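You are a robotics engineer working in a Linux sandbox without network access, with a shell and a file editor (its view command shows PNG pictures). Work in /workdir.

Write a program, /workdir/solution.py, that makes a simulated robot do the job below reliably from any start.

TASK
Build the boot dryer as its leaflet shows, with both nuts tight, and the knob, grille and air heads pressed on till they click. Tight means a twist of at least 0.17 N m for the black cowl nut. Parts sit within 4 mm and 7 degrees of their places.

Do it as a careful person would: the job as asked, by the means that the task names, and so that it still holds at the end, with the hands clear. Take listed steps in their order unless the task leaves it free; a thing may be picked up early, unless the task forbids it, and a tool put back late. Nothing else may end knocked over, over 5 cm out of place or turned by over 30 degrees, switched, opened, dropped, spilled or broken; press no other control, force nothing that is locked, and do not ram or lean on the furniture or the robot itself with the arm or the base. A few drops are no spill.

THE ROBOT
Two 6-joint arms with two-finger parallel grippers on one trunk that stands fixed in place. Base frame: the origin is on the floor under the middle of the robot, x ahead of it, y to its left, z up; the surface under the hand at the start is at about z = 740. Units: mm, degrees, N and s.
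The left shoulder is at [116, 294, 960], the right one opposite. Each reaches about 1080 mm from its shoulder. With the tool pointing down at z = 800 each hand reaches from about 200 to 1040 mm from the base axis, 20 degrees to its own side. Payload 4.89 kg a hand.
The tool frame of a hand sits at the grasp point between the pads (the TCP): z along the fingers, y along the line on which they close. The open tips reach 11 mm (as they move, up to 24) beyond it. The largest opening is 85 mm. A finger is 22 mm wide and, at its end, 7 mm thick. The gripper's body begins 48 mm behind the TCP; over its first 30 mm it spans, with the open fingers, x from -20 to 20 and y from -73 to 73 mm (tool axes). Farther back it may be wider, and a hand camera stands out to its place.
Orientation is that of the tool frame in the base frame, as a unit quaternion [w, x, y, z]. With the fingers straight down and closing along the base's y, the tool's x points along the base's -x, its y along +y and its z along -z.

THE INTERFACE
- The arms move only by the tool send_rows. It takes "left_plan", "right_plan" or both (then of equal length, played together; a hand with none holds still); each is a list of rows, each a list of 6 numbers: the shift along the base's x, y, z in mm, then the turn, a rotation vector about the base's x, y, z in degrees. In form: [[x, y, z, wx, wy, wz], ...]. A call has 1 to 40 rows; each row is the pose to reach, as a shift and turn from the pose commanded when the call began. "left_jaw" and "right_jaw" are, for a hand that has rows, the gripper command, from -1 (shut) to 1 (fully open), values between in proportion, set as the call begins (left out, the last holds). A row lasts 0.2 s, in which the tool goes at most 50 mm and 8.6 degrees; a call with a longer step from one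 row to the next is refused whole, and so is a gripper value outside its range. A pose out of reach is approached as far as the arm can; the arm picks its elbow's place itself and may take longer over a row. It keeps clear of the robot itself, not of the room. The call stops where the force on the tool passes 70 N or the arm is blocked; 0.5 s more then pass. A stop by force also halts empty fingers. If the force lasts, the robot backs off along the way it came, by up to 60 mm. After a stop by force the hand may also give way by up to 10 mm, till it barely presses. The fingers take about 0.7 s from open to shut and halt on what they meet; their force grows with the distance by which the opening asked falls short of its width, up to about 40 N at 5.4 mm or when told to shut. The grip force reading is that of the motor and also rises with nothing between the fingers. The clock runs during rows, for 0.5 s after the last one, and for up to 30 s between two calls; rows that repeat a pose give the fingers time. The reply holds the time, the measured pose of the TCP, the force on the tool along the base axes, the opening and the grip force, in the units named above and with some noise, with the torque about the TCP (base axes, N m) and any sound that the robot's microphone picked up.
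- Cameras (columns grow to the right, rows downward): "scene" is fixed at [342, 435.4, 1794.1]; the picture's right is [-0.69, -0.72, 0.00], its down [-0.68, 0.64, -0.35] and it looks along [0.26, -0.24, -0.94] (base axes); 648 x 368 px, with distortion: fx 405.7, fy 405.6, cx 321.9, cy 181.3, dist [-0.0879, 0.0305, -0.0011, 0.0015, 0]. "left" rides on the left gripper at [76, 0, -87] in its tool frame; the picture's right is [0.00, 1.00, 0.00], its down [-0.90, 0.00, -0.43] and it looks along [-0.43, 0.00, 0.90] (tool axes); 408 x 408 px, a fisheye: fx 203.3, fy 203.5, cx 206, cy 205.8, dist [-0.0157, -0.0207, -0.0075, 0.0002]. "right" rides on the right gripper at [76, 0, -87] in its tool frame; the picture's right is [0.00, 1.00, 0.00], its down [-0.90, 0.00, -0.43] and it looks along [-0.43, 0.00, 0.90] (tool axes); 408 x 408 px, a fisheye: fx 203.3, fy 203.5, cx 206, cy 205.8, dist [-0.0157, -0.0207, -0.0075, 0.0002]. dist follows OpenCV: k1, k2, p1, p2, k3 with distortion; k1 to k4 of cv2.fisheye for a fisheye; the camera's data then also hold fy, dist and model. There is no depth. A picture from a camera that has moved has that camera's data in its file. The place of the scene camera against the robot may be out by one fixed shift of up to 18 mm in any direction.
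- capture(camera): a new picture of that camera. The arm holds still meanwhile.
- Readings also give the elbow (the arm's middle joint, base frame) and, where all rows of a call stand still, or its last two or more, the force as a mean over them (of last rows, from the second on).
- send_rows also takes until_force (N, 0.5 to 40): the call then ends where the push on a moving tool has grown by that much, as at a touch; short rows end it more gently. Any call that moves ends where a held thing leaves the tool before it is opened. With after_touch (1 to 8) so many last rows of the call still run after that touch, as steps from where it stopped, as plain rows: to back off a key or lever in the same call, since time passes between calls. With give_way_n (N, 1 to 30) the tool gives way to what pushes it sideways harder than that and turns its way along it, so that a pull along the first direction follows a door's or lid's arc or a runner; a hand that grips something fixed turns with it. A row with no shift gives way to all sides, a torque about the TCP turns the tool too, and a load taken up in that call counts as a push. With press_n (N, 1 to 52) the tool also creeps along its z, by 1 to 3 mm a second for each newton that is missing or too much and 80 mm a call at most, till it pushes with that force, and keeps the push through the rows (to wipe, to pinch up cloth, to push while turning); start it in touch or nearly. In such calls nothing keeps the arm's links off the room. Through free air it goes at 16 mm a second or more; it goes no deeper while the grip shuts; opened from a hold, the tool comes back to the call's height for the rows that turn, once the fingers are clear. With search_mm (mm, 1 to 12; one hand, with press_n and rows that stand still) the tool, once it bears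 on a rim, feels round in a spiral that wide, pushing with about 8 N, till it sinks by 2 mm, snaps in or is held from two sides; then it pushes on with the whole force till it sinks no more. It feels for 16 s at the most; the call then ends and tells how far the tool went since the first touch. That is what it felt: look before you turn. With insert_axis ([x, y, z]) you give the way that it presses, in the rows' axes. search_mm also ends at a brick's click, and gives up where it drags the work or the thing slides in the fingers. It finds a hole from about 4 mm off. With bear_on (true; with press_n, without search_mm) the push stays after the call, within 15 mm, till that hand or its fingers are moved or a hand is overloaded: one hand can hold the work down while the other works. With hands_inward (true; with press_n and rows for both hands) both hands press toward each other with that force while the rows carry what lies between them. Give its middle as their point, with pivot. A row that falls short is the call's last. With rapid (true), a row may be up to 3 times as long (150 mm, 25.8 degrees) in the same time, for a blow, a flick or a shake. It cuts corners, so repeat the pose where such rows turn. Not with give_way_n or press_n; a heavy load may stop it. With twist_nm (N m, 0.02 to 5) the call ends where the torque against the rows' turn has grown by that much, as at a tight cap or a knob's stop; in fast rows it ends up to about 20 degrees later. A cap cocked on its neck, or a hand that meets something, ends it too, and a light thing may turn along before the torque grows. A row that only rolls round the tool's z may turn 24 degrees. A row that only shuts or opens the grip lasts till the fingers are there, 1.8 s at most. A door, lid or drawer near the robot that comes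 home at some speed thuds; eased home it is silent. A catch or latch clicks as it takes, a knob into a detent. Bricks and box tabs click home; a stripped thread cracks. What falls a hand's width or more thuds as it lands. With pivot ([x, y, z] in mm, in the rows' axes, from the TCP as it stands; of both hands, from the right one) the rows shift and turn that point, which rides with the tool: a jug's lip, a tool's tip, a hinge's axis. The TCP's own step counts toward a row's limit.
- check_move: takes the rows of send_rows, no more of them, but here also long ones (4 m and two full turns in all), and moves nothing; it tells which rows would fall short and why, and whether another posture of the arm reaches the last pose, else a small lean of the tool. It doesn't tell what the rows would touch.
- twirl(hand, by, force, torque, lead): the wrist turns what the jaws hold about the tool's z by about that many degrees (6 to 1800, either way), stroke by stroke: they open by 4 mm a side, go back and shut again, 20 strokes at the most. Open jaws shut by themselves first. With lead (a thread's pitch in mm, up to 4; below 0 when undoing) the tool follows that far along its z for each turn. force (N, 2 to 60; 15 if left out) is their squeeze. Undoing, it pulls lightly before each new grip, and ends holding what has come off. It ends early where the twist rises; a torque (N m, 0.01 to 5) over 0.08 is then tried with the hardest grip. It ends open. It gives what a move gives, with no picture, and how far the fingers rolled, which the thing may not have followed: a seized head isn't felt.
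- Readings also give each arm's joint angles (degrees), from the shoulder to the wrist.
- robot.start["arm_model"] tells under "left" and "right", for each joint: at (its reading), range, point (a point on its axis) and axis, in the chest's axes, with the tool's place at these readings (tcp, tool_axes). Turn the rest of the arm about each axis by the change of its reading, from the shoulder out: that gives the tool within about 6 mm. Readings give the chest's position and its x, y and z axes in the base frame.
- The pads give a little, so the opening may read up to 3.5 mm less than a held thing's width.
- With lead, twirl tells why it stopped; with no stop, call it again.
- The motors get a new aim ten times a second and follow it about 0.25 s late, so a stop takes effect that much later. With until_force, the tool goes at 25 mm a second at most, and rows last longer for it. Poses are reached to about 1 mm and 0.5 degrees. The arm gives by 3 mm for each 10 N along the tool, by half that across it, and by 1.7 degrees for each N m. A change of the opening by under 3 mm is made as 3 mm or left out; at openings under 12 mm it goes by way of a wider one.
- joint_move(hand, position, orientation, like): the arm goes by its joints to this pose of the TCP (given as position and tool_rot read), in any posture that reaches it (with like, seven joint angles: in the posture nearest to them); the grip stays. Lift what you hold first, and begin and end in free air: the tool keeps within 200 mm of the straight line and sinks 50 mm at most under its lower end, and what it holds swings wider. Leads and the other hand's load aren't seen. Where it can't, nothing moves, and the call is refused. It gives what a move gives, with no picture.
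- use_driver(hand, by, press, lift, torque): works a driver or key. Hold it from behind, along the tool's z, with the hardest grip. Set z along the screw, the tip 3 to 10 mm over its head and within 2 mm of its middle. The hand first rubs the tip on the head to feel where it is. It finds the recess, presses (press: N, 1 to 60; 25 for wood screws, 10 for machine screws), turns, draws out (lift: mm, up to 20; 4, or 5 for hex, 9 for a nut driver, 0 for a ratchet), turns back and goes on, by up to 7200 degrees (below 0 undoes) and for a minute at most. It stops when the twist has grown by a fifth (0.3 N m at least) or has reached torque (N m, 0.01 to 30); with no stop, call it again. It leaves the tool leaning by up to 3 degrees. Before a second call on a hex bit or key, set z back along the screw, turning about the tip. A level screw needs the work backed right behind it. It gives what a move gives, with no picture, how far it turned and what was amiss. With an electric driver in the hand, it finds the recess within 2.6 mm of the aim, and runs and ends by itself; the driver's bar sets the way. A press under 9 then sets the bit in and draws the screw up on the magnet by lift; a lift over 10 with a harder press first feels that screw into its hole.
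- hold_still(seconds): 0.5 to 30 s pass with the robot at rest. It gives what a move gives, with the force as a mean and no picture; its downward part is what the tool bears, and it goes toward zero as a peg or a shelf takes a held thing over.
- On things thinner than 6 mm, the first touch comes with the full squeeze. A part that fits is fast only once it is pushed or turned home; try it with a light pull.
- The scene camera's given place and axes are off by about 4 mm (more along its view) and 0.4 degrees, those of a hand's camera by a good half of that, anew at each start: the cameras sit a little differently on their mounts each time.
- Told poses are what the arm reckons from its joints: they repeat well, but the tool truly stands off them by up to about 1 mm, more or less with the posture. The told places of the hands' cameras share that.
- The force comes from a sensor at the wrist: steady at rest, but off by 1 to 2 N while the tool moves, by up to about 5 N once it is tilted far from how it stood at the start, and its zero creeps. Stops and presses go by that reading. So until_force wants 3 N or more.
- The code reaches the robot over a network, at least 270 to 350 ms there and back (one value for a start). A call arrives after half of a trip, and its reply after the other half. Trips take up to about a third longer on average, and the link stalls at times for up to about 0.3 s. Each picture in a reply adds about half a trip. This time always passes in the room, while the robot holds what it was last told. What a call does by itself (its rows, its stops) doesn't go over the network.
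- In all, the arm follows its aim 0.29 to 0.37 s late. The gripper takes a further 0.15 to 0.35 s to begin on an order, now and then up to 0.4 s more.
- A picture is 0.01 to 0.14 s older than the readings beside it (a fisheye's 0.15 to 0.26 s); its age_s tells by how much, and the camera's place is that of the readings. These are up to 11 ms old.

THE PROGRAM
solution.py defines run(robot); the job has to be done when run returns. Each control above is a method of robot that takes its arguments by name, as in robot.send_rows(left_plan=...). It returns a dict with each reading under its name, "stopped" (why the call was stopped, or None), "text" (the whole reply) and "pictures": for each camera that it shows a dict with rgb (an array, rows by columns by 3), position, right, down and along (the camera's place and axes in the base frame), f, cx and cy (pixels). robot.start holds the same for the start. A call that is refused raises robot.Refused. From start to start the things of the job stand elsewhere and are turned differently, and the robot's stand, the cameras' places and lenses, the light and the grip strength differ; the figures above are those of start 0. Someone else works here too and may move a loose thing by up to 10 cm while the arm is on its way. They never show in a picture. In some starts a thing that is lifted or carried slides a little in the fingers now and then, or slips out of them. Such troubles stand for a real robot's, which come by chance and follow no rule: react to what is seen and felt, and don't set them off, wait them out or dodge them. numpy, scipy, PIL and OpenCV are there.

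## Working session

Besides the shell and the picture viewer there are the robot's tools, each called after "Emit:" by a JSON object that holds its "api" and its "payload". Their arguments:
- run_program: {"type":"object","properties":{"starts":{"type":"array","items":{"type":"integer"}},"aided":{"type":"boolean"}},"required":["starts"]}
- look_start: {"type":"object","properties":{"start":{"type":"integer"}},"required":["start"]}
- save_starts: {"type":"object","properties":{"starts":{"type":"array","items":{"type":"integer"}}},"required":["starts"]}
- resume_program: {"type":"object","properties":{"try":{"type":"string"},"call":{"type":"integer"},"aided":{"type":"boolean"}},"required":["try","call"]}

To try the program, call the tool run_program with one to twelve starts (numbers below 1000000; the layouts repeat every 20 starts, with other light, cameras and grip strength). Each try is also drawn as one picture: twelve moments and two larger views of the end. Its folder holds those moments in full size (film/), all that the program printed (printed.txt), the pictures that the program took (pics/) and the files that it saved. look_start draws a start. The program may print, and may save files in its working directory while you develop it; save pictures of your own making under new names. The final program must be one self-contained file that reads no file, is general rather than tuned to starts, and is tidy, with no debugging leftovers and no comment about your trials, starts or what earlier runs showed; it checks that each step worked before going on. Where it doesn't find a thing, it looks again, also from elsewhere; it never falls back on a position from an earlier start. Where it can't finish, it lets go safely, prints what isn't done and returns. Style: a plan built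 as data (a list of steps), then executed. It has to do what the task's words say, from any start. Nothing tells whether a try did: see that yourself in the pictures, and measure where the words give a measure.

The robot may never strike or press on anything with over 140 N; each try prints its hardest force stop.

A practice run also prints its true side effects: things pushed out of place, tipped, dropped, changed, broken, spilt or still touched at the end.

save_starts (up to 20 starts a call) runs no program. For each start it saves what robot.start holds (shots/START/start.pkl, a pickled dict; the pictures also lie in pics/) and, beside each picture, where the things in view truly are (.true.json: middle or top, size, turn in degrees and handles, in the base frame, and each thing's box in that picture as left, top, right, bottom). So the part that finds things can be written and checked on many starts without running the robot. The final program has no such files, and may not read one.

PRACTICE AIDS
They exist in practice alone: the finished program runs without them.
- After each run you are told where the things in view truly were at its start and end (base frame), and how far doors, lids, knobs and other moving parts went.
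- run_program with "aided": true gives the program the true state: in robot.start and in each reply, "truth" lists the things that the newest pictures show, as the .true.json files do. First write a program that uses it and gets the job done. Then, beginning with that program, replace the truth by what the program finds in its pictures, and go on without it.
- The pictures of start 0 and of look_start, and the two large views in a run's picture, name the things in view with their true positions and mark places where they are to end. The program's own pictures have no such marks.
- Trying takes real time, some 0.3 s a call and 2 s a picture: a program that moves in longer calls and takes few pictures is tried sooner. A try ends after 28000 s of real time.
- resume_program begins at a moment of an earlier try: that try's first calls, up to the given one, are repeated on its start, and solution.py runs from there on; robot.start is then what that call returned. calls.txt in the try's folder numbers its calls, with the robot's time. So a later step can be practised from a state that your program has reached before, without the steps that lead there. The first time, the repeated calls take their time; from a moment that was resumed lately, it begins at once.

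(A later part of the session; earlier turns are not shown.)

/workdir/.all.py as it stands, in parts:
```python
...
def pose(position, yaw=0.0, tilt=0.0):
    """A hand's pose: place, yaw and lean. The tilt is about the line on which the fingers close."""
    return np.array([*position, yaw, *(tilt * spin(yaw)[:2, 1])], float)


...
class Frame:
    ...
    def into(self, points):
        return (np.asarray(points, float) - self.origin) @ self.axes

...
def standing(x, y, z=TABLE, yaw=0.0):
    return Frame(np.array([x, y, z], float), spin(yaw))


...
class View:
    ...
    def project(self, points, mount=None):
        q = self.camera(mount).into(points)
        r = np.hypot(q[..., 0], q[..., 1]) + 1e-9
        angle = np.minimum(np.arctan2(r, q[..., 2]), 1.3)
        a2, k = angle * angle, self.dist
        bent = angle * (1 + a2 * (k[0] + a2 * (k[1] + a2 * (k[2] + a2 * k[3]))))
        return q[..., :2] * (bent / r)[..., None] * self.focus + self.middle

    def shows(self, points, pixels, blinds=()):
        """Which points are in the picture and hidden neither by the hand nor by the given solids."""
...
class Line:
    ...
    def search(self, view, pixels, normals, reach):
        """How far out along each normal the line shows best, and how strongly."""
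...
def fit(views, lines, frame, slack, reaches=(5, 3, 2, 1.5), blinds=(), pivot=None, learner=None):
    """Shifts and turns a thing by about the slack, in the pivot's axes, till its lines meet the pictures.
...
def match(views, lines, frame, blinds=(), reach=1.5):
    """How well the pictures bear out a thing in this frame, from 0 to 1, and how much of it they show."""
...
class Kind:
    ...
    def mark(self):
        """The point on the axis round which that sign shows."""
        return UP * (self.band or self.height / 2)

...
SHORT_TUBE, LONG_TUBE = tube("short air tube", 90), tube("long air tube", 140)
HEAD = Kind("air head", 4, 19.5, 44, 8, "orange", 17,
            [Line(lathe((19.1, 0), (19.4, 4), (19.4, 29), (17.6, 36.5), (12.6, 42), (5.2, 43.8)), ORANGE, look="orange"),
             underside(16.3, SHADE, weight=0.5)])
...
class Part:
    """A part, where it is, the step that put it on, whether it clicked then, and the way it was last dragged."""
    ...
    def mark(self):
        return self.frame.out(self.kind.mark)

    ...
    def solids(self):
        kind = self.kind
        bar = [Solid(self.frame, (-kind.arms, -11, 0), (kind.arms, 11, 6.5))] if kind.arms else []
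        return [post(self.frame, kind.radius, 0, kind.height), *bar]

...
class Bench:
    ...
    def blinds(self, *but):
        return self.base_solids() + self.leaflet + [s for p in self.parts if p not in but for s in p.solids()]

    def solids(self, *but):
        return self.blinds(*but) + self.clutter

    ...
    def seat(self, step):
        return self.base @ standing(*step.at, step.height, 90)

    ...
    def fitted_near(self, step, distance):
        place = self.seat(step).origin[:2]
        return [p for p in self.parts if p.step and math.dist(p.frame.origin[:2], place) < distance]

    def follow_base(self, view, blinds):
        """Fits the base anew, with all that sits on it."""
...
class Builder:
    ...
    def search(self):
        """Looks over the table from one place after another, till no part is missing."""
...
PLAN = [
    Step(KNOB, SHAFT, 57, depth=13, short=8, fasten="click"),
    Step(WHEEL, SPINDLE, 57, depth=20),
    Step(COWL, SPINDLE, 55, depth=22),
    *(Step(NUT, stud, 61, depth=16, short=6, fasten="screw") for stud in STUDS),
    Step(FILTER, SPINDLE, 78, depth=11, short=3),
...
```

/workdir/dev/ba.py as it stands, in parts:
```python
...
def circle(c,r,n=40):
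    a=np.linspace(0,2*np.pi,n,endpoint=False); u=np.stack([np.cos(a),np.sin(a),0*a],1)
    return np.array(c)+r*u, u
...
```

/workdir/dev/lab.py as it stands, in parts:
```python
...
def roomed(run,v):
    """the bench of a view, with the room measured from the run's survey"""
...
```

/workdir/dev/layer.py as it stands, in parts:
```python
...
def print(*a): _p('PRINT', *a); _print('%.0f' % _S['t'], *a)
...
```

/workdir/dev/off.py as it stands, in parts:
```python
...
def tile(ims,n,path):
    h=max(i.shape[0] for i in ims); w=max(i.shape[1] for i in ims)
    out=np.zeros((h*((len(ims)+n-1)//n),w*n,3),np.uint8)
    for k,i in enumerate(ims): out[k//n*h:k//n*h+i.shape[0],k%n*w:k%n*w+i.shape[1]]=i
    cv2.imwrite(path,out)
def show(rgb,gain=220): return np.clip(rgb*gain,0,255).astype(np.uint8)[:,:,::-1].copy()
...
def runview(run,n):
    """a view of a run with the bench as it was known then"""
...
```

```bash
cd /workdir && cat dev/ed.py dev/off.py dev/lab.py dev/layer.py dev/lg.sh mk.sh dev/t69.py dev/t68.py; ls runs | tail -20
```

```text
def sub(path,a,b,n=1):
    s=open(path).read(); assert a in s,(path,a); open(path,'w').write(s.replace(a,b) if n==0 else s.replace(a,b,n))
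def swap(path,start,end,new):
    s=open(path).read(); i=s.index(start); j=s.index(end,i+1) if end else len(s); open(path,'w').write(s[:i]+new+s[j:])
G,A,V,F,T,B,P,U,R=['/workdir/src/'+f for f in ('10_geometry.py','20_arm.py','30_view.py','40_fit.py','50_things.py','60_bench.py','70_planner.py','80_builder.py','90_plan.py')]
L='/workdir/dev/layer.py'
"""offline loading of saved views"""
import glob,pickle,sys,os,time
src=''.join(open(f).read() for f in sorted(glob.glob('/workdir/src/*.py')))
exec(compile(src,'/workdir/.all.py','exec')); open('/workdir/.all.py','w').write(src)
class Fake:
    def __init__(s,start): s.start=start
def arms(k):
    r=Fake(pickle.load(open(f'/workdir/shots/{k%20}/start.pkl','rb'))); return {s:Arm(r,s) for s in('left','right')},r
def loadv(path,A):
    d=pickle.load(open(path,'rb')); a=A[d.get('side','left')]; a.note(d['read']); v=View(d['pic'],a); v.truth=d.get('truth'); v.raw=d['pic']['rgb']; v.name=os.path.basename(path); return v
def survey(k):
    A,r=arms(k); st=[View(r.start['pictures'][s],A[s]) for s in A]
    for v,s in zip(st,A): v.raw=r.start['pictures'][s]['rgb']; v.truth=None
    return A,st,[loadv(f'/workdir/data/{k}/s{i}.pkl',A) for i in range(11)]
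def truths(vs):
    T={}
    for v in vs:
        for t in v.truth or []: T[(t['name'],tuple(t['centre']))]=t
    return list(T.values())
def tile(ims,n,path):
    h=max(i.shape[0] for i in ims); w=max(i.shape[1] for i in ims)
    out=np.zeros((h*((len(ims)+n-1)//n),w*n,3),np.uint8)
    for k,i in enumerate(ims): out[k//n*h:k//n*h+i.shape[0],k%n*w:k%n*w+i.shape[1]]=i
    cv2.imwrite(path,out)
def show(rgb,gain=220): return np.clip(rgb*gain,0,255).astype(np.uint8)[:,:,::-1].copy()
def calibrated(k):
    A,st,vs=survey(k); o,y,ml,mr=pickle.load(open('/workdir/dev/bases.pkl','rb'))[k]
    A['left'].mount=ml; A['right'].mount=mr
    return A,st,vs,Frame(o,spin(y))
def plane(views,frame,us,vs,name='smooth',blinds=()):
    P=frame.out(np.stack(np.meshgrid(us,vs,[0.],indexing='ij'),-1)[:,:,0]); T=0;W=1e-6
    for v in views:
        px=v.project(P); w=v.shows(P,px,blinds)*(300/np.linalg.norm(P-v.eye,axis=-1))**4; s=v.sample(name,px)
        if s.ndim==3: w=w[...,None]
        T=T+w*s; W=W+w
    return T/W
def scene(k):
    A,st,vs,B=calibrated(k); o,y=pickle.load(open('/workdir/dev/leaf.pkl','rb'))[k]; Lf=Frame(o,spin(y))
    bl=[Solid(B,(-81,-146,0),(81,146,55)),Solid(B,(24,-132,0),(66,132,83)),Solid(Lf@SHEET,(0,-212,-3),(320,212,1))]
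    return A,st,vs,B,Lf,bl
KIND={k.name:k for k in KINDS}
def runview(run,n):
    """a view of a run with the bench as it was known then"""
    k=int(run.split('start')[1]); A,r=arms(k); d=pickle.load(open(f'/workdir/runs/{run}/v{n:03d}.pkl','rb')); a=A[d['side']]
    a.note(d['read']); a.mount=d['mount']; v=View(d['pic'],a); v.raw=d['pic']['rgb']; v.truth=d['truth']; v.n=n
    b=None
    if d['base']:
        b=Bench(Frame(*d['base'])); b.parts=[Part(KIND[n],Frame(o,x),None if s is None or s is False else PLAN[s]) for n,o,x,s in d['parts']]
    if d['load']: a.load=Part(KIND[d['load'][0]],Frame(*d['load'][1:]))
    v.bench=b; return v
def overlay(v,lines,frame,blinds=(),half=50,z=4,at=None):
    c=v.project(frame.origin[None] if at is None else np.array([at]))[0].round().astype(int); c=np.clip(c,half,408-half)
    im=cv2.resize(show(v.rgb)[c[1]-half:c[1]+half,c[0]-half:c[0]+half],None,fx=z,fy=z,interpolation=cv2.INTER_CUBIC)
    for l in lines:
        for p in l.trace(v,frame,blinds)[1]: cv2.circle(im,tuple(((p-c+half+0.5)*z).astype(int).tolist()),1,(0,255,0),-1)
    return im
exec(open('/workdir/dev/off.py').read())
np.set_printoptions(suppress=True,precision=2,linewidth=200)
def labelled(runs=('016_start102','016_start109','016_start111','016_start118')):
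    """groups of views of one laid part: (run, kind, frame, [view numbers])"""
    out={}
    for run in runs:
        for l in open(f'/workdir/runs/{run}/labels.txt'):
            n,name,o,x=eval(l); out.setdefault((run,name,tuple(o)),(run,KIND[name],Frame(np.array(o),np.array(x)),[]))[3].append(n)
    return list(out.values())
def true_of(views,part):
    T=[t for v in views for t in (v.truth or []) if t['name'].endswith(part.kind.name)]
    return min(T,key=lambda t:math.dist(t['centre'],part.middle)) if T else None
_rooms={}
def roomed(run,v):
    """the bench of a view, with the room measured from the run's survey"""
    if run not in _rooms:
        path=f'/workdir/runs/{run}/room.pkl'
        if not os.path.exists(path):
            vs=[]; n=0
            while (w:=runview(run,n)).bench is None: w.arm.mount=v.arm.mount; vs.append(w); n+=1
            b=w.bench; parts=b.parts; b.parts=[]; b.measure_room(vs); b.parts=parts; b.measure_clutter(vs)
            pickle.dump((b.xs,b.ys,b.front,[[(s.frame.origin,s.frame.axes,s.low,s.high) for s in L] for L in (b.walls,b.leaflet,b.clutter)]),open(path,'wb'))
        _rooms[run]=pickle.load(open(path,'rb'))
    b=v.bench; b.xs,b.ys,b.front,S=_rooms[run]
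    b.walls,b.leaflet,b.clutter=[[Solid(Frame(o,x),lo,hi) for o,x,lo,hi in L] for L in S]
    return b


# ================= DEV LAYER
import pickle, time as _time, traceback
_S = {'n': 0, 'truth': [], 't': 0, 'calls': 0}
np.set_printoptions(suppress=True, precision=1, linewidth=200)
_print = print
def _p(*a):
    with open('log.txt', 'a') as f: _print('%6.0f #%d' % (_S['t'], _S['calls']), *a, file=f)
def print(*a): _p('PRINT', *a); _print('%.0f' % _S['t'], *a)
class _Robot:
    def __init__(s, r): s.r = r; s.start = r.start; s.Refused = r.Refused
    def __getattr__(s, name):
        f = getattr(s.r, name)
        def g(**k):
            _S['calls'] += 1
            rep = f(**k); _S['t'] = rep.get('time', _S['t'])
            if rep.get('truth'): _S['truth'] = rep['truth']
            if name == 'capture': _S['rep'] = rep
            o = {a: b for a, b in k.items() if 'plan' not in a and 'jaw' not in a and a != 'camera'}
            if name not in ('capture', 'check_move') and (o or rep.get('stopped') or rep.get('heard')):
                sd = 'right' if 'right_plan' in k else 'left'
                _p('   ', name.replace('send_rows', ''), ' '.join('%s=%s' % (a[:7], b) for a, b in o.items()), 'z', rep[sd + '_position'][2], 'F', rep[sd + '_wrist_force'], 'Mz', rep[sd + '_moment'][2], 'gap', rep[sd + '_finger_gap'], '|', str(rep.get('stopped'))[:90].split(';')[0].replace('the force on the tool changed by as much as was asked','touch'), '|', rep.get('heard'),
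                   {a: b for a, b in rep.items() if not a.startswith(('left', 'right', 'chest', 'stopped')) and a not in ('time', 'text', 'pictures', 'stopped', 'heard', 'truth') and 'so far' not in a} or '')
            if name == 'check_move' and 'would fall short' in rep['text']: _p('    check_move:', rep['text'][:200].replace('\n', ' '))
            return rep
        return g
_look = Arm.look
def _look2(a):
    v = _look(a); rep = _S['rep']; v.n = _S['n']; _S['n'] += 1
    b = _S['builder'].bench; b = b if b and b.walls else None
    pickle.dump({'side': a.side, 'pic': rep['pictures'][a.side], 'read': {k: x for k, x in a.reply.items() if k not in ('pictures', 'truth')}, 'truth': rep.get('truth'), 'mount': a.mount, 'call': _S['calls'],
                 'load': a.load and (a.load.kind.name, a.load.frame.origin, a.load.frame.axes),
                 'base': b and (b.base.origin, b.base.axes), 'parts': b and [(p.kind.name, p.frame.origin, p.frame.axes, p.step and PLAN.index(p.step)) for p in b.parts]}, open('v%03d.pkl' % v.n, 'wb'))
    return v
Arm.look = _look2
def _true(part):
    T = [t for t in _S['truth'] if t['name'].endswith(part.kind.name)]
    if not T: return ''
    t = min(T, key=lambda t: math.dist(t['centre'], part.middle))
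    return 'true %s t%s' % (np.array(t['centre']) - part.middle, t.get('tilt'))
def _wrap(cls, name, before=None, after=None):
    if not hasattr(cls, name): return
    f = getattr(cls, name)
    def g(s, *a, **k):
        x = before(s, *a, **k) if before else None
        r = f(s, *a, **k)
        if after: after(s, x, r, *a, **k)
        return r
    setattr(cls, name, g)
_match = match
def match(*a, **k):
    _S['m'] = _match(*a, **k); return _S['m']
_m = lambda: 'm %.2f/%.2f' % _S['m']
_wrap(Builder, '__init__', lambda s, r: _S.update(builder=s))
_wrap(Builder, 'survey', None, lambda s, x, r, *a: _p('survey', s.bench.base.origin, round(s.bench.base.yaw, 1), 'mount', s.arm.mount.round(2), 'missing', [k.name for k in KINDS if s.bench.missing(k)]))
_wrap(Builder, 'install', lambda s, st: _p('STEP', PLAN.index(st), st.kind.name))
_wrap(Builder, 'search', lambda s, *a: s.bench.lacking() and (_p('  search', [k.name for k in s.bench.lacking()]) or 1), lambda s, x, r, *a: x and _p('  searched', [k.name for k in s.bench.lacking()]))
_wrap(Builder, 'put_down', lambda s, *a: _p('  put down', s.arm.load.kind.name), lambda s, x, r, *a: _p('  laid', s.bench.parts[-1].middle, 'slope %.0f' % s.bench.parts[-1].frame.tilt, 'hand', s.arm.pose))
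_wrap(Builder, 'pick', None, lambda s, x, r, part, lean: _p('  pick', bool(s.arm.load), part.kind.name, part.middle, 'tilt %.0f' % part.frame.tilt, 'hand', s.arm.pose, 'gap', s.arm.gap, _true(part)))
_wrap(Builder, 'nudge', lambda s, part: part.middle, lambda s, x, r, part: _p('  nudge', part.kind.name, x, '->', part.middle, 'hand', s.arm.pose, _true(part)))
def _ml(s, x, r, view):
    arm = s.arm; part = arm.carried(); pads = [0, 0, tip_reach(arm.gap) - 8]
    _p('  load v%d' % view.n, 'slid', arm.load.frame.out(x.into(pads)) - pads, 'turn', rotvec(arm.load.frame.axes @ x.axes.T), 'm %.2f' % match([view], part.kind.lines_in_hand or part.kind.lines, part.frame)[0], _true(part))
_wrap(Builder, 'measure_load', lambda s, view: s.arm.load.frame, _ml)
_wrap(Builder, 'locate', lambda s, step, view: s.bench.seat(step), lambda s, x, r, step, view: _p('  locate v%d' % view.n, r.origin - x.origin, 'tilt %.1f' % r.tilt, _m()))
_wrap(Builder, 'sighting', None, lambda s, x, r, step, view: _p('  inspect v%d %s score %.2f h %.1f' % (view.n, step.kind.name, *r), _true(s.bench.fitted(step))))
def _u0(b, *a): return {p: p.frame for p in b.parts}
def _u1(b, x, r, *a):
    v = a[-1][-1] if isinstance(a[-1], list) else a[-1]
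    for p in x:
        if p not in b.parts: _p('  GONE', 'v%d' % v.n, p.kind.name, x[p].origin, _true(p))
        elif math.dist(p.frame.origin, x[p].origin) > 5: _p('  JUMP', 'v%d' % v.n, p.kind.name, x[p].origin, p.frame.origin, _true(p))
    for p in b.parts:
        if p not in x: _p('  FOUND', 'v%d' % v.n, p.kind.name, p.middle, 'axis', (100 * p.axis).round(), 'tilt %.0f' % p.frame.tilt, 'm %.2f' % match(a[-1], p.kind.lines, p.frame, b.blinds(p))[0], _true(p))
_wrap(Bench, 'follow', _u0, _u1)
_wrap(Bench, 'identify', _u0, _u1)
_wrap(Builder, 'examine', lambda s, p, v: _p('  suspect v%d' % v.n, p.kind.name, p.middle, 'axis', (100 * p.axis).round(), 'm %.2f' % match([v], p.kind.lines, p.frame, s.bench.blinds())[0], _true(p)))
_run = run
def run(robot):
    try: _run(_Robot(robot))
    except Exception: print(traceback.format_exc())
    _p('END cpu %.0f' % _time.process_time())
_wrap(Arm, 'lower', lambda s, *w, **k: s.pose - w[-1], lambda s, x, r, *w, **k: _p('    lower err', x[:2], '->', (s.pose - w[-1])[:3]))
#!/bin/bash
# lg.sh run from to : condensed log
awk -v a=${2:-0} -v b=${3:-99999} '$1>=a && $1<=b' /workdir/runs/$1/log.txt | grep -v "lower err\|check_move\|until_f\|locate v\|  search \[" | sed 's/  */ /g; s/Trying again: //' | cut -c1-${4:-170}
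#!/bin/bash
# mk.sh [dev] : builds solution.py
cd /workdir; if [ -n "$1" ]; then cat src/*.py "$@" > solution.py; else cat src/*.py > solution.py; fi; python -c "import ast;ast.parse(open('solution.py').read())" && wc -l solution.py
exec(open('/workdir/dev/lab.py').read())
class B: pass
R={}; odd=[]
for run,n in pickle.load(open('/workdir/dev/inhand.pkl','rb')):
    try: v=runview(run,n)
    except Exception as e: continue
    p0=v.arm.carried()
    if p0.frame.tilt>10: continue
    s=B(); s.arm=v.arm; Builder.measure_load(s,v); p=v.arm.carried(); t=true_of([v],p)
    d=(p.frame.origin-p0.frame.origin); h=spin(v.arm.pose[3]).T@d; turn=angle_between(p.axis,p0.axis)
    e0=np.array(t['centre'])-p0.middle if t and math.dist(t['centre'],p.middle)<40 else None
    slid=e0 is not None and (abs(e0[2])>3 or abs(t['tilt']-p0.frame.tilt)>2.5)
    if not slid: R.setdefault(p.kind.name,[]).append([*h,turn])
    if slid or abs(h[0])>2 or abs(h[2])>3 or turn>2.5:
        odd.append(f"{'SLID' if slid else '    '} {run} {n} {p.kind.name} moved {h.round(1)} turn {turn:.1f} lean {np.hypot(*v.arm.pose[4:]):.0f}"+(f" | true-prior {(spin(v.arm.pose[3]).T@e0).round(1)} tilt {t['tilt']}" if e0 is not None else ''))
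for k,x in R.items():
    x=np.array(x); print('%-16s'%k,len(x),'mean',x.mean(0).round(1),'sd',x.std(0).round(1),'max',np.abs(x).max(0).round(1))
print('\n'.join(sorted(odd)))
exec(open('/workdir/dev/lab.py').read())
# collect first in-hand views of all recent runs
out=[]
for d in sorted(glob.glob('/workdir/runs/01[5789]*')+glob.glob('/workdir/runs/02[3-9]*')):
    run=os.path.basename(d); fs=sorted(glob.glob(d+'/v*.pkl')); prev=None
    for n,f in enumerate(fs):
        x=pickle.load(open(f,'rb'))
        if x.get('load') and prev is not None and not prev.get('load') and x['load'][0] in KIND: out.append((run,n))
        prev=x
pickle.dump(out,open('/workdir/dev/inhand.pkl','wb')); print(len(out))
018_start120
018_start122
018_start125
018_start127
019_start123
019_start126
019_start131
019_start134
020_start104
020_start126
021_start104
022_start126
023_start140
023_start141
023_start144
023_start146
023_start147
023_start148
023_start150
023_start153
```

```bash
cd /workdir && grep -n "STEP 13" runs/023_start148/log.txt | head -20; awk '/STEP 13/{f=1} f' runs/023_start148/log.txt | grep -v "lower err\|check_move\|until_f\|locate v" | sed 's/  */ /g' | cut -c1-170 | head -90
```

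```text
154:   798 #277 STEP 13 long air tube
 798 #277 STEP 13 long air tube
 812 #285 pick True long air tube [510.3 -72.4 810. ] tilt 0 hand [510.3 -72.1 875.3 45. -0.4 0.1] gap 29.1 true [-1.3 -1.6 0. ] t0
 817 #288 load v63 slid [ 0.3 0.1 -1.3] turn [ 0.2 -0.2 -0. ] m 0.72 true [-0.6 -1.4 -1.1] t0
 829 #294 inspect v64 long air tube score 0.88 h 0.4 true [-1.1 -1.8 -0.2] t0
 829 #294 STEP 14 long air tube
 843 #301 pick True long air tube [757. 465.6 810. ] tilt 0 hand [756.1 462.2 876.7 75.1 14.6 -4. ] gap 29.1 true [ 0. -2.6 0. ] t0
 847 #304 load v67 slid [ 0.4 0.2 -3.4] turn [ 0.1 -3.6 -0. ] m 0.74 true [-1. -4.6 -3.4] t0
 872 #309 press_n=8 search_=4 insert_=[0, 0, -1] z 974.0 F [1.8, 0.3, 8.2] Mz 0.03 gap 29.1 | None | None {'the left tool went since the first touch': [-0.4, -0.4, -0.2]}
 872 #309 PRINT Trying again: the long air tube did not go on.
 874 #310 STEP 14 long air tube
 878 #314 load v68 slid [ 0.6 -0. -0.8] turn [ 0. -0.6 0. ] m 0.73 true [-0.4 -3.5 -3.9] t3
 903 #319 press_n=8 search_=4 insert_=[0, 0, -1] z 974.0 F [0.5, -0.2, 8.2] Mz 0.01 gap 29.1 | None | None {'the left tool went since the first touch': [-0.2, 0.1, -0.1]}
 903 #319 PRINT Trying again: the long air tube did not go on.
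 904 #320 put down long air tube
 909 #324 load v69 slid [ 0.5 -0. 0.6] turn [-0. 0.7 0. ] m 0.76 true [-0.8 -2. -3.4] t3
 917 #328 laid [459.8 378. 810. ] slope 0 hand [459.4 376.7 947.4 74.8 11.4 -3. ]
 917 #328 search ['long air tube']
 930 #337 suspect v71 long air tube [633.2 265.5 810. ] axis [-38. 92. -0.] m 0.46 true [ 33.8 -78.5 61. ] t0
 1006 #380 searched ['long air tube']
 1006 #380 STEP 14 long air tube
 1006 #380 PRINT Trying again: no long air tube is in sight.
 1008 #381 search ['long air tube']
 1043 #407 suspect v87 long air tube [449.9 454.1 810. ] axis [ -0. -0. -100.] m 0.46 true [ 9.1 -81.1 -0. ] t0
 1078 #425 suspect v91 long air tube [636.8 267.6 810. ] axis [-45. 89. -0.] m 0.51 true [ 30.2 -80.6 61. ] t0
 1120 #446 searched ['long air tube']
 1120 #446 STEP 14 long air tube
 1120 #446 PRINT Trying again: no long air tube is in sight.
 1123 #447 search ['long air tube']
 1146 #464 suspect v100 long air tube [449.2 453.7 810. ] axis [ -0. -0. -100.] m 0.47 true [ 9.8 -80.7 -0. ] t0
 1209 #500 searched ['long air tube']
 1209 #500 STEP 14 long air tube
 1209 #500 PRINT Trying again: no long air tube is in sight.
 1211 #501 search ['long air tube']
 1246 #527 suspect v114 long air tube [449.5 453.3 810. ] axis [ -0. -0. -100.] m 0.47 true [ 9.5 -80.3 -0. ] t0
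 1280 #545 suspect v118 long air tube [633.6 264.4 810. ] axis [-38. 92. -0.] m 0.52 true [ 33.4 -77.4 61. ] t0
 1323 #566 searched ['long air tube']
 1323 #566 STEP 14 long air tube
 1323 #566 PRINT Trying again: no long air tube is in sight.
 1326 #567 search ['long air tube']
 1341 #579 suspect v126 long air tube [633. 265.2 810. ] axis [-38. 92. -0.] m 0.47 true [ 34. -78.2 61. ] t0
 1410 #618 searched ['long air tube']
 1410 #618 STEP 14 long air tube
 1410 #618 PRINT Trying again: no long air tube is in sight.
 1412 #619 search ['long air tube']
 1447 #645 suspect v141 long air tube [458.7 375. 810. ] axis [ 0. 0. 100.] m 0.95 true [ 0.3 -2. 0. ] t0
 1470 #658 FOUND v144 long air tube [459.1 374.3 810. ] axis [ -0. -0. 100.] tilt 0 m 0.53 true [-0.1 -1.3 -0. ] t0
 1470 #658 searched []
 1470 #658 STEP 14 long air tube
 1489 #666 pick True long air tube [458. 375.2 810. ] tilt 0 hand [458. 375.4 875.1 105. -0.1 0.1] gap 29.1 true [-0. -2.2 -0. ] t0
 1493 #669 load v147 slid [ 0.1 0.4 -0.2] turn [ 0.2 -0.2 0. ] m 0.65 true [ 0.2 -2.3 -0.8] t0
 1509 #677 inspect v148 long air tube score 0.88 h 1.1 true [-0.2 -1.8 -0.2] t0
 1509 #677 STEP 15 air head
 1523 #684 pick True air head [612.6 356.1 762. ] tilt 0 hand [613.2 356.5 770.8 90.2 -0. 0.2] gap 38.9 true [-131.6 172.9 0. ] t0
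 1529 #687 load v151 slid [ 0.1 0.5 -0.5] turn [-0. 0.2 0. ] m 0.83 true [-186.1 488. -201.5] t0
 1543 #695 inspect v152 air head score 0.46 h 8.3 true [-187.5 489.1 -137.2] t0
 1543 #695 STEP 16 air head
 1558 #702 pick True air head [440.9 -87.5 762. ] tilt 0 hand [441.3 -87.3 770.6 90.3 0.3 0. ] gap 38.9 true [ 40.1 616.5 0. ] t0
 1562 #705 load v155 slid [ 0.3 0.3 -0.6] turn [-0. 0.7 0. ] m 0.86 true [-187. 415.1 -201.4] t0
 1577 #713 inspect v156 air head score 0.85 h 1.8 true [-187.4 414.3 -137.2] t0
 1577 #713 STEP 17 air head
 1591 #720 pick True air head [ 584.4 -107.1 762. ] tilt 0 hand [ 584.2 -107.4 770.8 90. 0.1 -0.2] gap 38.9 true [-103.4 636.1 0. ] t0
 1596 #723 load v159 slid [ 0.1 0.4 -1.4] turn [-0. 0.6 0. ] m 0.84 true [-187.3 340.3 -252.2] t0
 1610 #731 inspect v160 air head score 0.63 h 5.5 true [-187.3 340.5 -187.2] t0
 1610 #731 STEP 18 air head
 1625 #738 pick True air head [480.4 531.1 762. ] tilt 0 hand [480.4 523.7 772.5 89.7 29.9 0. ] gap 38.4 true [-0.4 -2.1 0. ] t0
 1630 #741 load v163 slid [-0.5 0.2 -1.5] turn [-0. -0.2 -0. ] m 0.84 true [-0.3 -1.8 -1.6] t0
 1644 #749 inspect v164 air head score 0.65 h 4.5 true [-0.2 -1.7 -0.2] t0
 1654 #754 PRINT The boot dryer is built.
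 1654 #754 END cpu 105
```

```bash
cd /workdir/dev && cat > t70.py <<'E'
exec(open('/workdir/dev/lab.py').read())
run='023_start148'; ims=[]
for n in range(70,86):
    v=runview(run,n); b=roomed(run,v)
    P=Part(LONG_TUBE,standing(459,374.5))
    px=v.project(P.mark[None]); 
    print(n,v.arm.pose.round(0),'px',px.round(0),'shows',v.shows(P.mark[None],px,b.blinds()),'match',np.round(match([v],LONG_TUBE.lines,P.frame,b.blinds()),2))
    im=show(v.rgb); cv2.circle(im,tuple(px[0].astype(int).tolist()),12,(0,255,0),1); cv2.putText(im,str(n),(5,20),0,0.7,(0,255,255),2); ims.append(im)
tile(ims,4,'/workdir/dev/o.png')
E
OMP_NUM_THREADS=1 python t70.py
```

```text
70 [ 546.  366. 1010.    0.    0.    0.] px [[213. 106.]] shows [ True] match [0.77 0.38]
71 [ 616.  206. 1000.   90.   -0.   -0.] px [[297. 276.]] shows [False] match [0. 0.]
72 [ 633.  265.  981. -110.  -24.    8.] px [[ 35. 129.]] shows [ True] match [0.65 0.41]
73 [633. 266. 980.   0.  -0. -25.] px [[329.   8.]] shows [False] match [0. 0.]
74 [633. 266. 980. 110.  24.   9.] px [[283. 229.]] shows [False] match [0.88 0.1 ]
75 [ 696.  366. 1011.   -0.   -0.  -20.] px [[214. -27.]] shows [False] match [0. 0.]
76 [ 546.  146. 1010.   -0.   -0.   -0.] px [[362. 127.]] shows [ True] match [0.92 0.36]
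77 [626. 146. 940.   0.  -0.  -0.] px [[389.  82.]] shows [False] match [0.51 0.03]
78 [616.  86. 950. -90.   0.  -0.] px [[88.  5.]] shows [False] match [0. 0.]
79 [ 695.  146. 1010.    0.    0.  -20.] px [[365.  36.]] shows [False] match [0. 0.]
80 [ 546.  -54. 1010.   -0.   -0.   -0.] px [[412. 149.]] shows [False] match [0.63 0.01]
81 [ 696.  -34. 1010.    0.   -0.  -20.] px [[405.  86.]] shows [False] match [0. 0.]
82 [ 696.  -34. 1010.    0.    0.  -20.] px [[405.  86.]] shows [False] match [0. 0.]
83 [616.  86. 950. -90.   1.   0.] px [[89.  4.]] shows [False] match [0. 0.]
84 [ 545.  -54. 1010.   -0.    0.   -0.] px [[412. 150.]] shows [False] match [0.63 0.01]
85 [ 695.  145. 1010.    0.   -0.  -20.] px [[365.  36.]] shows [False] match [0. 0.]
```

View /workdir/dev/o.png

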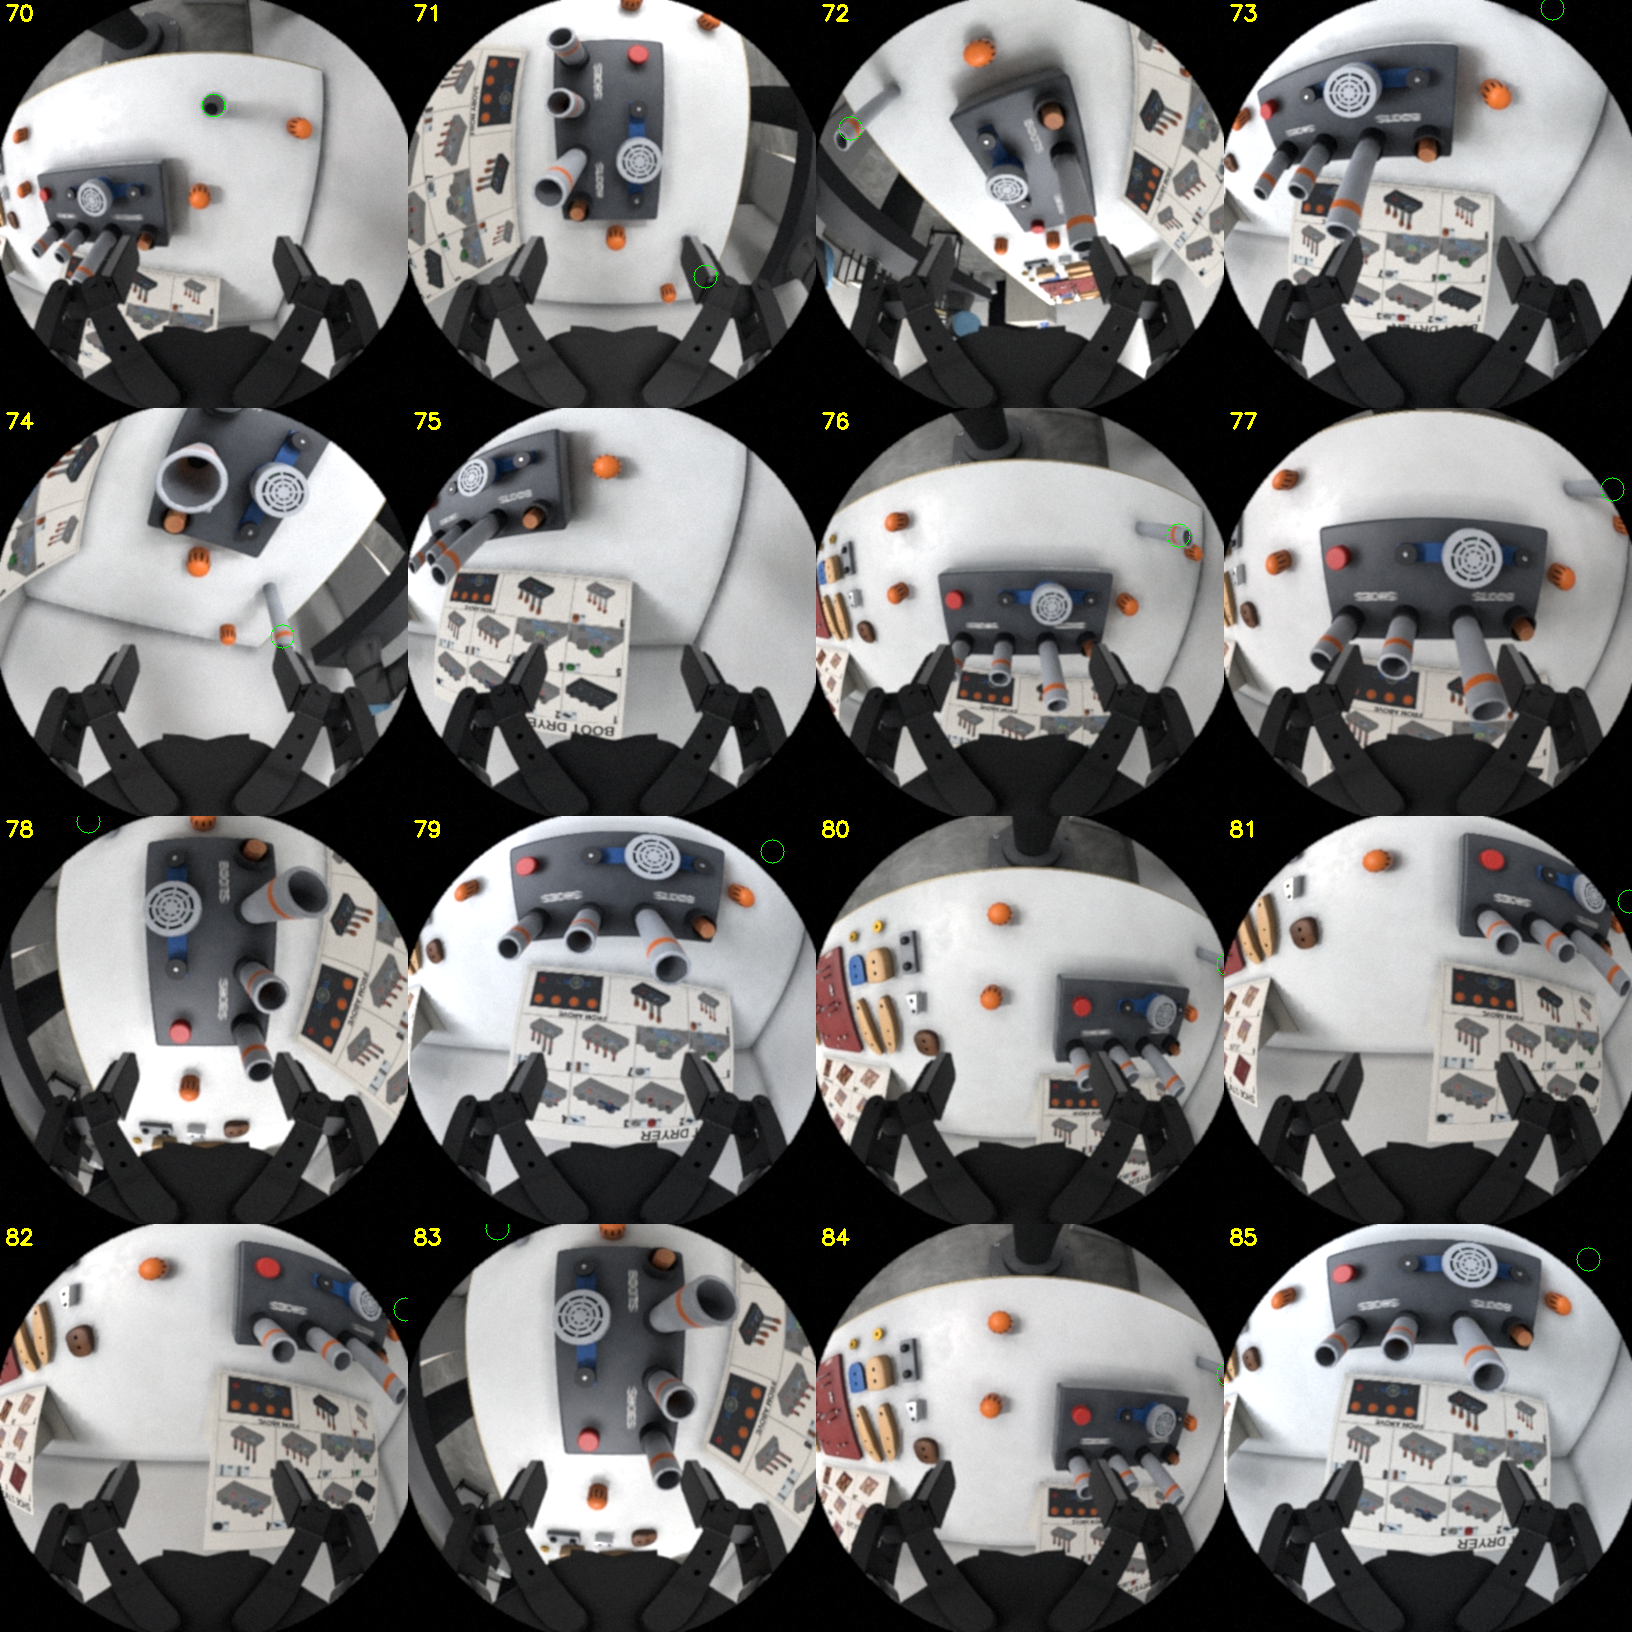

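```bash
cd /workdir && cat runs/01[5789]*/log.txt runs/02*/log.txt | grep "  inspect v" | sed 's/.*inspect v[0-9]* //' | python -c "
import sys,re,numpy as np
R={}
for l in sys.stdin:
    m=re.match(r'(.*) score (\S+) h (\S+)',l)
    R.setdefault(m[1],[]).append((float(m[2]),float(m[3])))
for k,x in R.items():
    x=np.array(x); s=np.sort(x[:,0]); print('%-16s'%k,len(x),'low',s[:12].round(2),'med %.2f'%np.median(s),'h pct',np.percentile(x[:,1],[0,5,50,95,100]).round(1))
"; cat dev/t66.py
```

```text
heat knob        36 low [0.   0.   0.05 0.06 0.11 0.16 0.7  0.71 0.76 0.76 0.77 0.8 ] med 0.83 h pct [-0.9 -0.2  1.2  6.8  8. ]
fan wheel        31 low [0.89 0.92 0.92 0.93 0.93 0.93 0.93 0.93 0.94 0.95 0.95 0.96] med 0.96 h pct [0.  0.1 1.2 2.2 2.4]
fan cowl         29 low [0.56 0.67 0.75 0.76 0.8  0.82 0.83 0.85 0.85 0.88 0.89 0.91] med 0.94 h pct [-0.9 -0.8  0.4  2.   2.7]
cowl nut         62 low [0.33 0.33 0.34 0.35 0.36 0.37 0.38 0.39 0.39 0.4  0.4  0.4 ] med 0.58 h pct [2.5 3.3 4.8 7.8 9. ]
dust filter      27 low [0.48 0.51 0.53 0.53 0.53 0.53 0.54 0.54 0.55 0.55 0.55 0.55] med 0.56 h pct [-2.  -1.6  0.5  2.   2.8]
fan grille       26 low [0.88 0.89 0.93 0.94 0.94 0.94 0.95 0.95 0.95 0.95 0.95 0.95] med 0.95 h pct [1.4 1.8 2.8 3.9 3.9]
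cedar cartridge  112 low [0.   0.   0.09 0.16 0.68 0.68 0.68 0.69 0.69 0.69 0.7  0.7 ] med 0.87 h pct [-3.5 -0.2  0.6  1.8  2.5]
short air tube   46 low [0.77 0.8  0.83 0.85 0.86 0.87 0.87 0.87 0.87 0.88 0.88 0.88] med 0.92 h pct [-0.9 -0.   1.1  2.7  3.7]
long air tube    39 low [0.83 0.85 0.85 0.87 0.88 0.88 0.88 0.89 0.89 0.89 0.9  0.9 ] med 0.91 h pct [0.1 0.4 1.4 3.5 5. ]
air head         81 low [0.15 0.23 0.35 0.37 0.4  0.46 0.56 0.59 0.62 0.63 0.65 0.68] med 0.85 h pct [-3.  -2.3  3.2  8.8 14.3]
exec(open('/workdir/dev/lab.py').read())
run='023_start140'
late=runview(run,40); vs=[runview(run,n) for n in range(9)]
for v in vs: v.arm.mount=late.arm.mount
b=late.bench; b.parts=[p for p in b.parts if not p.step and p.kind is not GRILLE]; b.measure_room(vs); print(b.front,b.xs[0],b.ys[0])
part=Part(GRILLE,standing(430,-93)); ims=[]
for v in vs:
    m=match([v],GRILLE.lines,fit([v],GRILLE.lines,part.frame,(2,2,0,0,0,0)),b.blinds()); print(v.n,np.round(m,2),v.eye.round(), round(math.dist(v.eye,part.middle)))
    if m[1]>0.1: ims.append(overlay(v,[],part.frame,(),30,5,part.middle))
layer=mosaic(vs,'slotted',b.xs,b.ys,TABLE+18,blinds=b.blinds())
print([(int(b.xs[i]),int(b.ys[j])) for i,j in blobs(layer,24/CELL,15)])
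ims.append(cv2.cvtColor(cv2.resize((layer*255).astype(np.uint8),None,fx=1.6,fy=1.6),cv2.COLOR_GRAY2BGR))
tile(ims,4,'/workdir/pics/a.png')
i,j=np.abs(b.xs-430).argmin(),np.abs(b.ys+93).argmin()
print(b.xs[i-9:i+10].round()); print((layer[i-9:i+10,j-9:j+10]*9.9).astype(int))
for v in vs:
    l=mosaic([v],'slotted',b.xs,b.ys,TABLE+18,-1,blinds=b.blinds()); print(v.n,(l[i,j-9:j+10]*9.9).astype(int))
print([t for t in late.truth+vs[4].truth if 'grille' in t['name']], late.arm.mount)
```

```bash
cd /workdir && grep -H "  inspect v" runs/01[5789]*/log.txt runs/02*/log.txt | awk '{for(i=1;i<=NF;i++) if($i=="score" && $(i+1)<0.5) print}' | sed 's/runs.//; s/.log.txt//; s/  */ /g' | cut -c1-150
```

```text
015_start100: 193 #115 inspect v27 cowl nut score 0.36 h 3.8 
015_start101: 167 #101 inspect v24 cowl nut score 0.42 h 4.5 
015_start101: 1048 #418 inspect v90 air head score 0.23 h 9.6 true [ 0.6 -73.4 0.2] t1
015_start103: 167 #100 inspect v24 cowl nut score 0.35 h 3.3 
015_start103: 173 #104 inspect v25 cowl nut score 0.49 h 4.0 
015_start111: 1028 #395 inspect v87 air head score 0.37 h 14.3 true [ 0.8 0.1 -0. ] t1
015_start115: 187 #107 inspect v25 cowl nut score 0.40 h 4.1 
015_start116: 177 #100 inspect v24 cowl nut score 0.38 h 3.6 
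015_start117: 153 #97 inspect v24 cowl nut score 0.37 h 2.5 
017_start100: 164 #97 inspect v24 cowl nut score 0.40 h 4.3 true [-0.2 -1.3 6.9] t0
017_start100: 649 #199 inspect v42 cedar cartridge score 0.00 h 0.1 true [-22.8 -81.7 -65.1] t90
017_start100: 656 #204 inspect v43 cedar cartridge score 0.00 h 0.0 true [-22.8 -82.5 -65.1] t90
017_start101: 160 #97 inspect v24 cowl nut score 0.45 h 4.5 true [ 0.4 -1.4 5.8] t0
017_start117: 177 #99 inspect v22 heat knob score 0.05 h -0.9 true [-12.1 -2.4 4.1] t135
017_start117: 184 #104 inspect v23 heat knob score 0.06 h -0.3 true [-12.1 -2.3 4.1] t135
017_start117: 272 #145 inspect v31 heat knob score 0.11 h -0.1 true [-3.1 11.4 4.1] t135
017_start117: 279 #150 inspect v32 heat knob score 0.16 h 6.4 true [-3.1 11.7 4.1] t135
017_start117: 431 #224 inspect v45 heat knob score 0.00 h 8.0 true [24.6 10.4 3.1] t90
017_start117: 438 #229 inspect v46 heat knob score 0.00 h 8.0 true [24.1 10.7 3.1] t90
017_start117: 1034 #392 inspect v77 dust filter score 0.48 h 0.0 true [-0.9 -0.9 0.1] t0
017_start119: 1230 #468 inspect v97 air head score 0.35 h -1.1 true [-0.1 0.7 -0.1] t0
018_start120: 520 #273 inspect v55 cowl nut score 0.39 h 4.2 true [-0.2 -3.5 6.1] t0
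018_start122: 820 #354 inspect v74 cowl nut score 0.47 h 7.3 true [-102.5 185.4 -60.9] t0
018_start122: 1452 #666 inspect v137 cedar cartridge score 0.09 h -0.7 true [150.1 194.6 -54.9] t0
018_start122: 1459 #671 inspect v138 cedar cartridge score 0.16 h -3.5 true [150.2 194.9 -54.9] t0
018_start125: 527 #292 inspect v60 cowl nut score 0.39 h 4.1 true [-0.2 -2.3 5.9] t0
018_start127: 548 #289 inspect v59 cowl nut score 0.47 h 4.1 true [ 0.2 -1.8 6. ] t0
023_start140: 371 #192 inspect v43 cowl nut score 0.34 h 4.6 true [ 0.3 -1.7 5.9] t0
023_start141: 1038 #396 inspect v87 air head score 0.15 h 8.8 true [ 0.2 -73.9 0.1] t0
023_start144: 169 #97 inspect v24 cowl nut score 0.33 h 4.5 true [ 0.9 -0.7 5.3] t0
023_start144: 383 #131 inspect v29 cowl nut score 0.48 h 7.0 true [1. 1.5 5.3] t0
023_start144: 1068 #403 inspect v88 air head score 0.40 h 9.1 true [ 1.1 -147.1 -50.7] t0
023_start147: 187 #102 inspect v24 cowl nut score 0.33 h 3.2 true [-0.3 -2. 5.7] t0
023_start147: 194 #107 inspect v25 cowl nut score 0.40 h 5.2 true [ 0.3 -1.6 5.7] t0
023_start148: 378 #127 inspect v28 cowl nut score 0.47 h 4.8 true [-0.7 0.8 5.8] t0
023_start148: 1543 #695 inspect v152 air head score 0.46 h 8.3 true [-187.5 489.1 -137.2] t0
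023_start150: 274 #157 inspect v36 cowl nut score 0.41 h 3.7 true [ 0.7 -1.3 6.8] t0
023_start150: 471 #186 inspect v40 cowl nut score 0.44 h 5.2 true [0. 1.6 6.8] t0
```

```bash
cd /workdir/dev && cat > t71.py <<'E'
exec(open('/workdir/dev/lab.py').read())
import re
out={}
for f in sorted(glob.glob('/workdir/runs/01[5789]*/log.txt')+glob.glob('/workdir/runs/02*/log.txt')):
    run=f.split('/')[-2]; st=None
    for l in open(f):
        if m:=re.search(r'STEP (\d+)',l): st=int(m[1])
        if m:=re.search(r'inspect v(\d+) air head score (\S+)',l):
            try: v=runview(run,int(m[1]))
            except Exception as e: continue
            b=v.bench; step=PLAN[st]; lines=HEAD.lines
            b.follow_base(v,[s for p in b.parts for s in p.solids()]); seat=b.seat(step); blinds=b.blinds(*b.fitted_near(step,20))
            for sl in (0.1,0.3,0.6):
                fr=[fit([v],lines,seat@standing(0,0,z),(sl,sl,3,0,0,0),blinds=blinds) for z in {0,step.short}]
                out.setdefault(sl,[]).append(max((match([v],lines,f,blinds)[0],seat.into(f.origin)[2]) for f in fr))
for sl,x in out.items():
    x=np.array(x); print(sl,len(x),np.sort(x[:,0])[:10].round(2),np.percentile(x[:,1],[0,5,50,95,100]).round(1))
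E
OMP_NUM_THREADS=1 python t71.py; cd ..; cat runs/01[5789]*/log.txt runs/02*/log.txt | grep -c "snap"; grep -h "until_f=28" runs/01[5789]*/log.txt runs/02*/log.txt | grep -vc snap;  grep -h "until_f=28" runs/01[5789]*/log.txt runs/02*/log.txt | grep -v snap | awk '{print $5}' | sort -n | tr '\n' ' '
```

```text
0.1 81 [0.65 0.66 0.74 0.75 0.76 0.77 0.77 0.78 0.78 0.82] [-1.1 -0.7  0.6  2.4  3.7]
0.3 81 [0.72 0.72 0.72 0.73 0.75 0.77 0.79 0.82 0.82 0.83] [-0.9 -0.4  0.7  2.2  3.6]
0.6 81 [0.74 0.75 0.75 0.79 0.8  0.81 0.82 0.83 0.84 0.84] [-1.  -0.3  0.8  2.3  3.5]
133
21
824.8 825.2 825.3 825.7 825.8 825.9 826.9 827.2 831.1 832.0 832.5 835.1 835.3 835.4 840.4 842.5 842.8 842.8 844.0 844.1 844.2 
```

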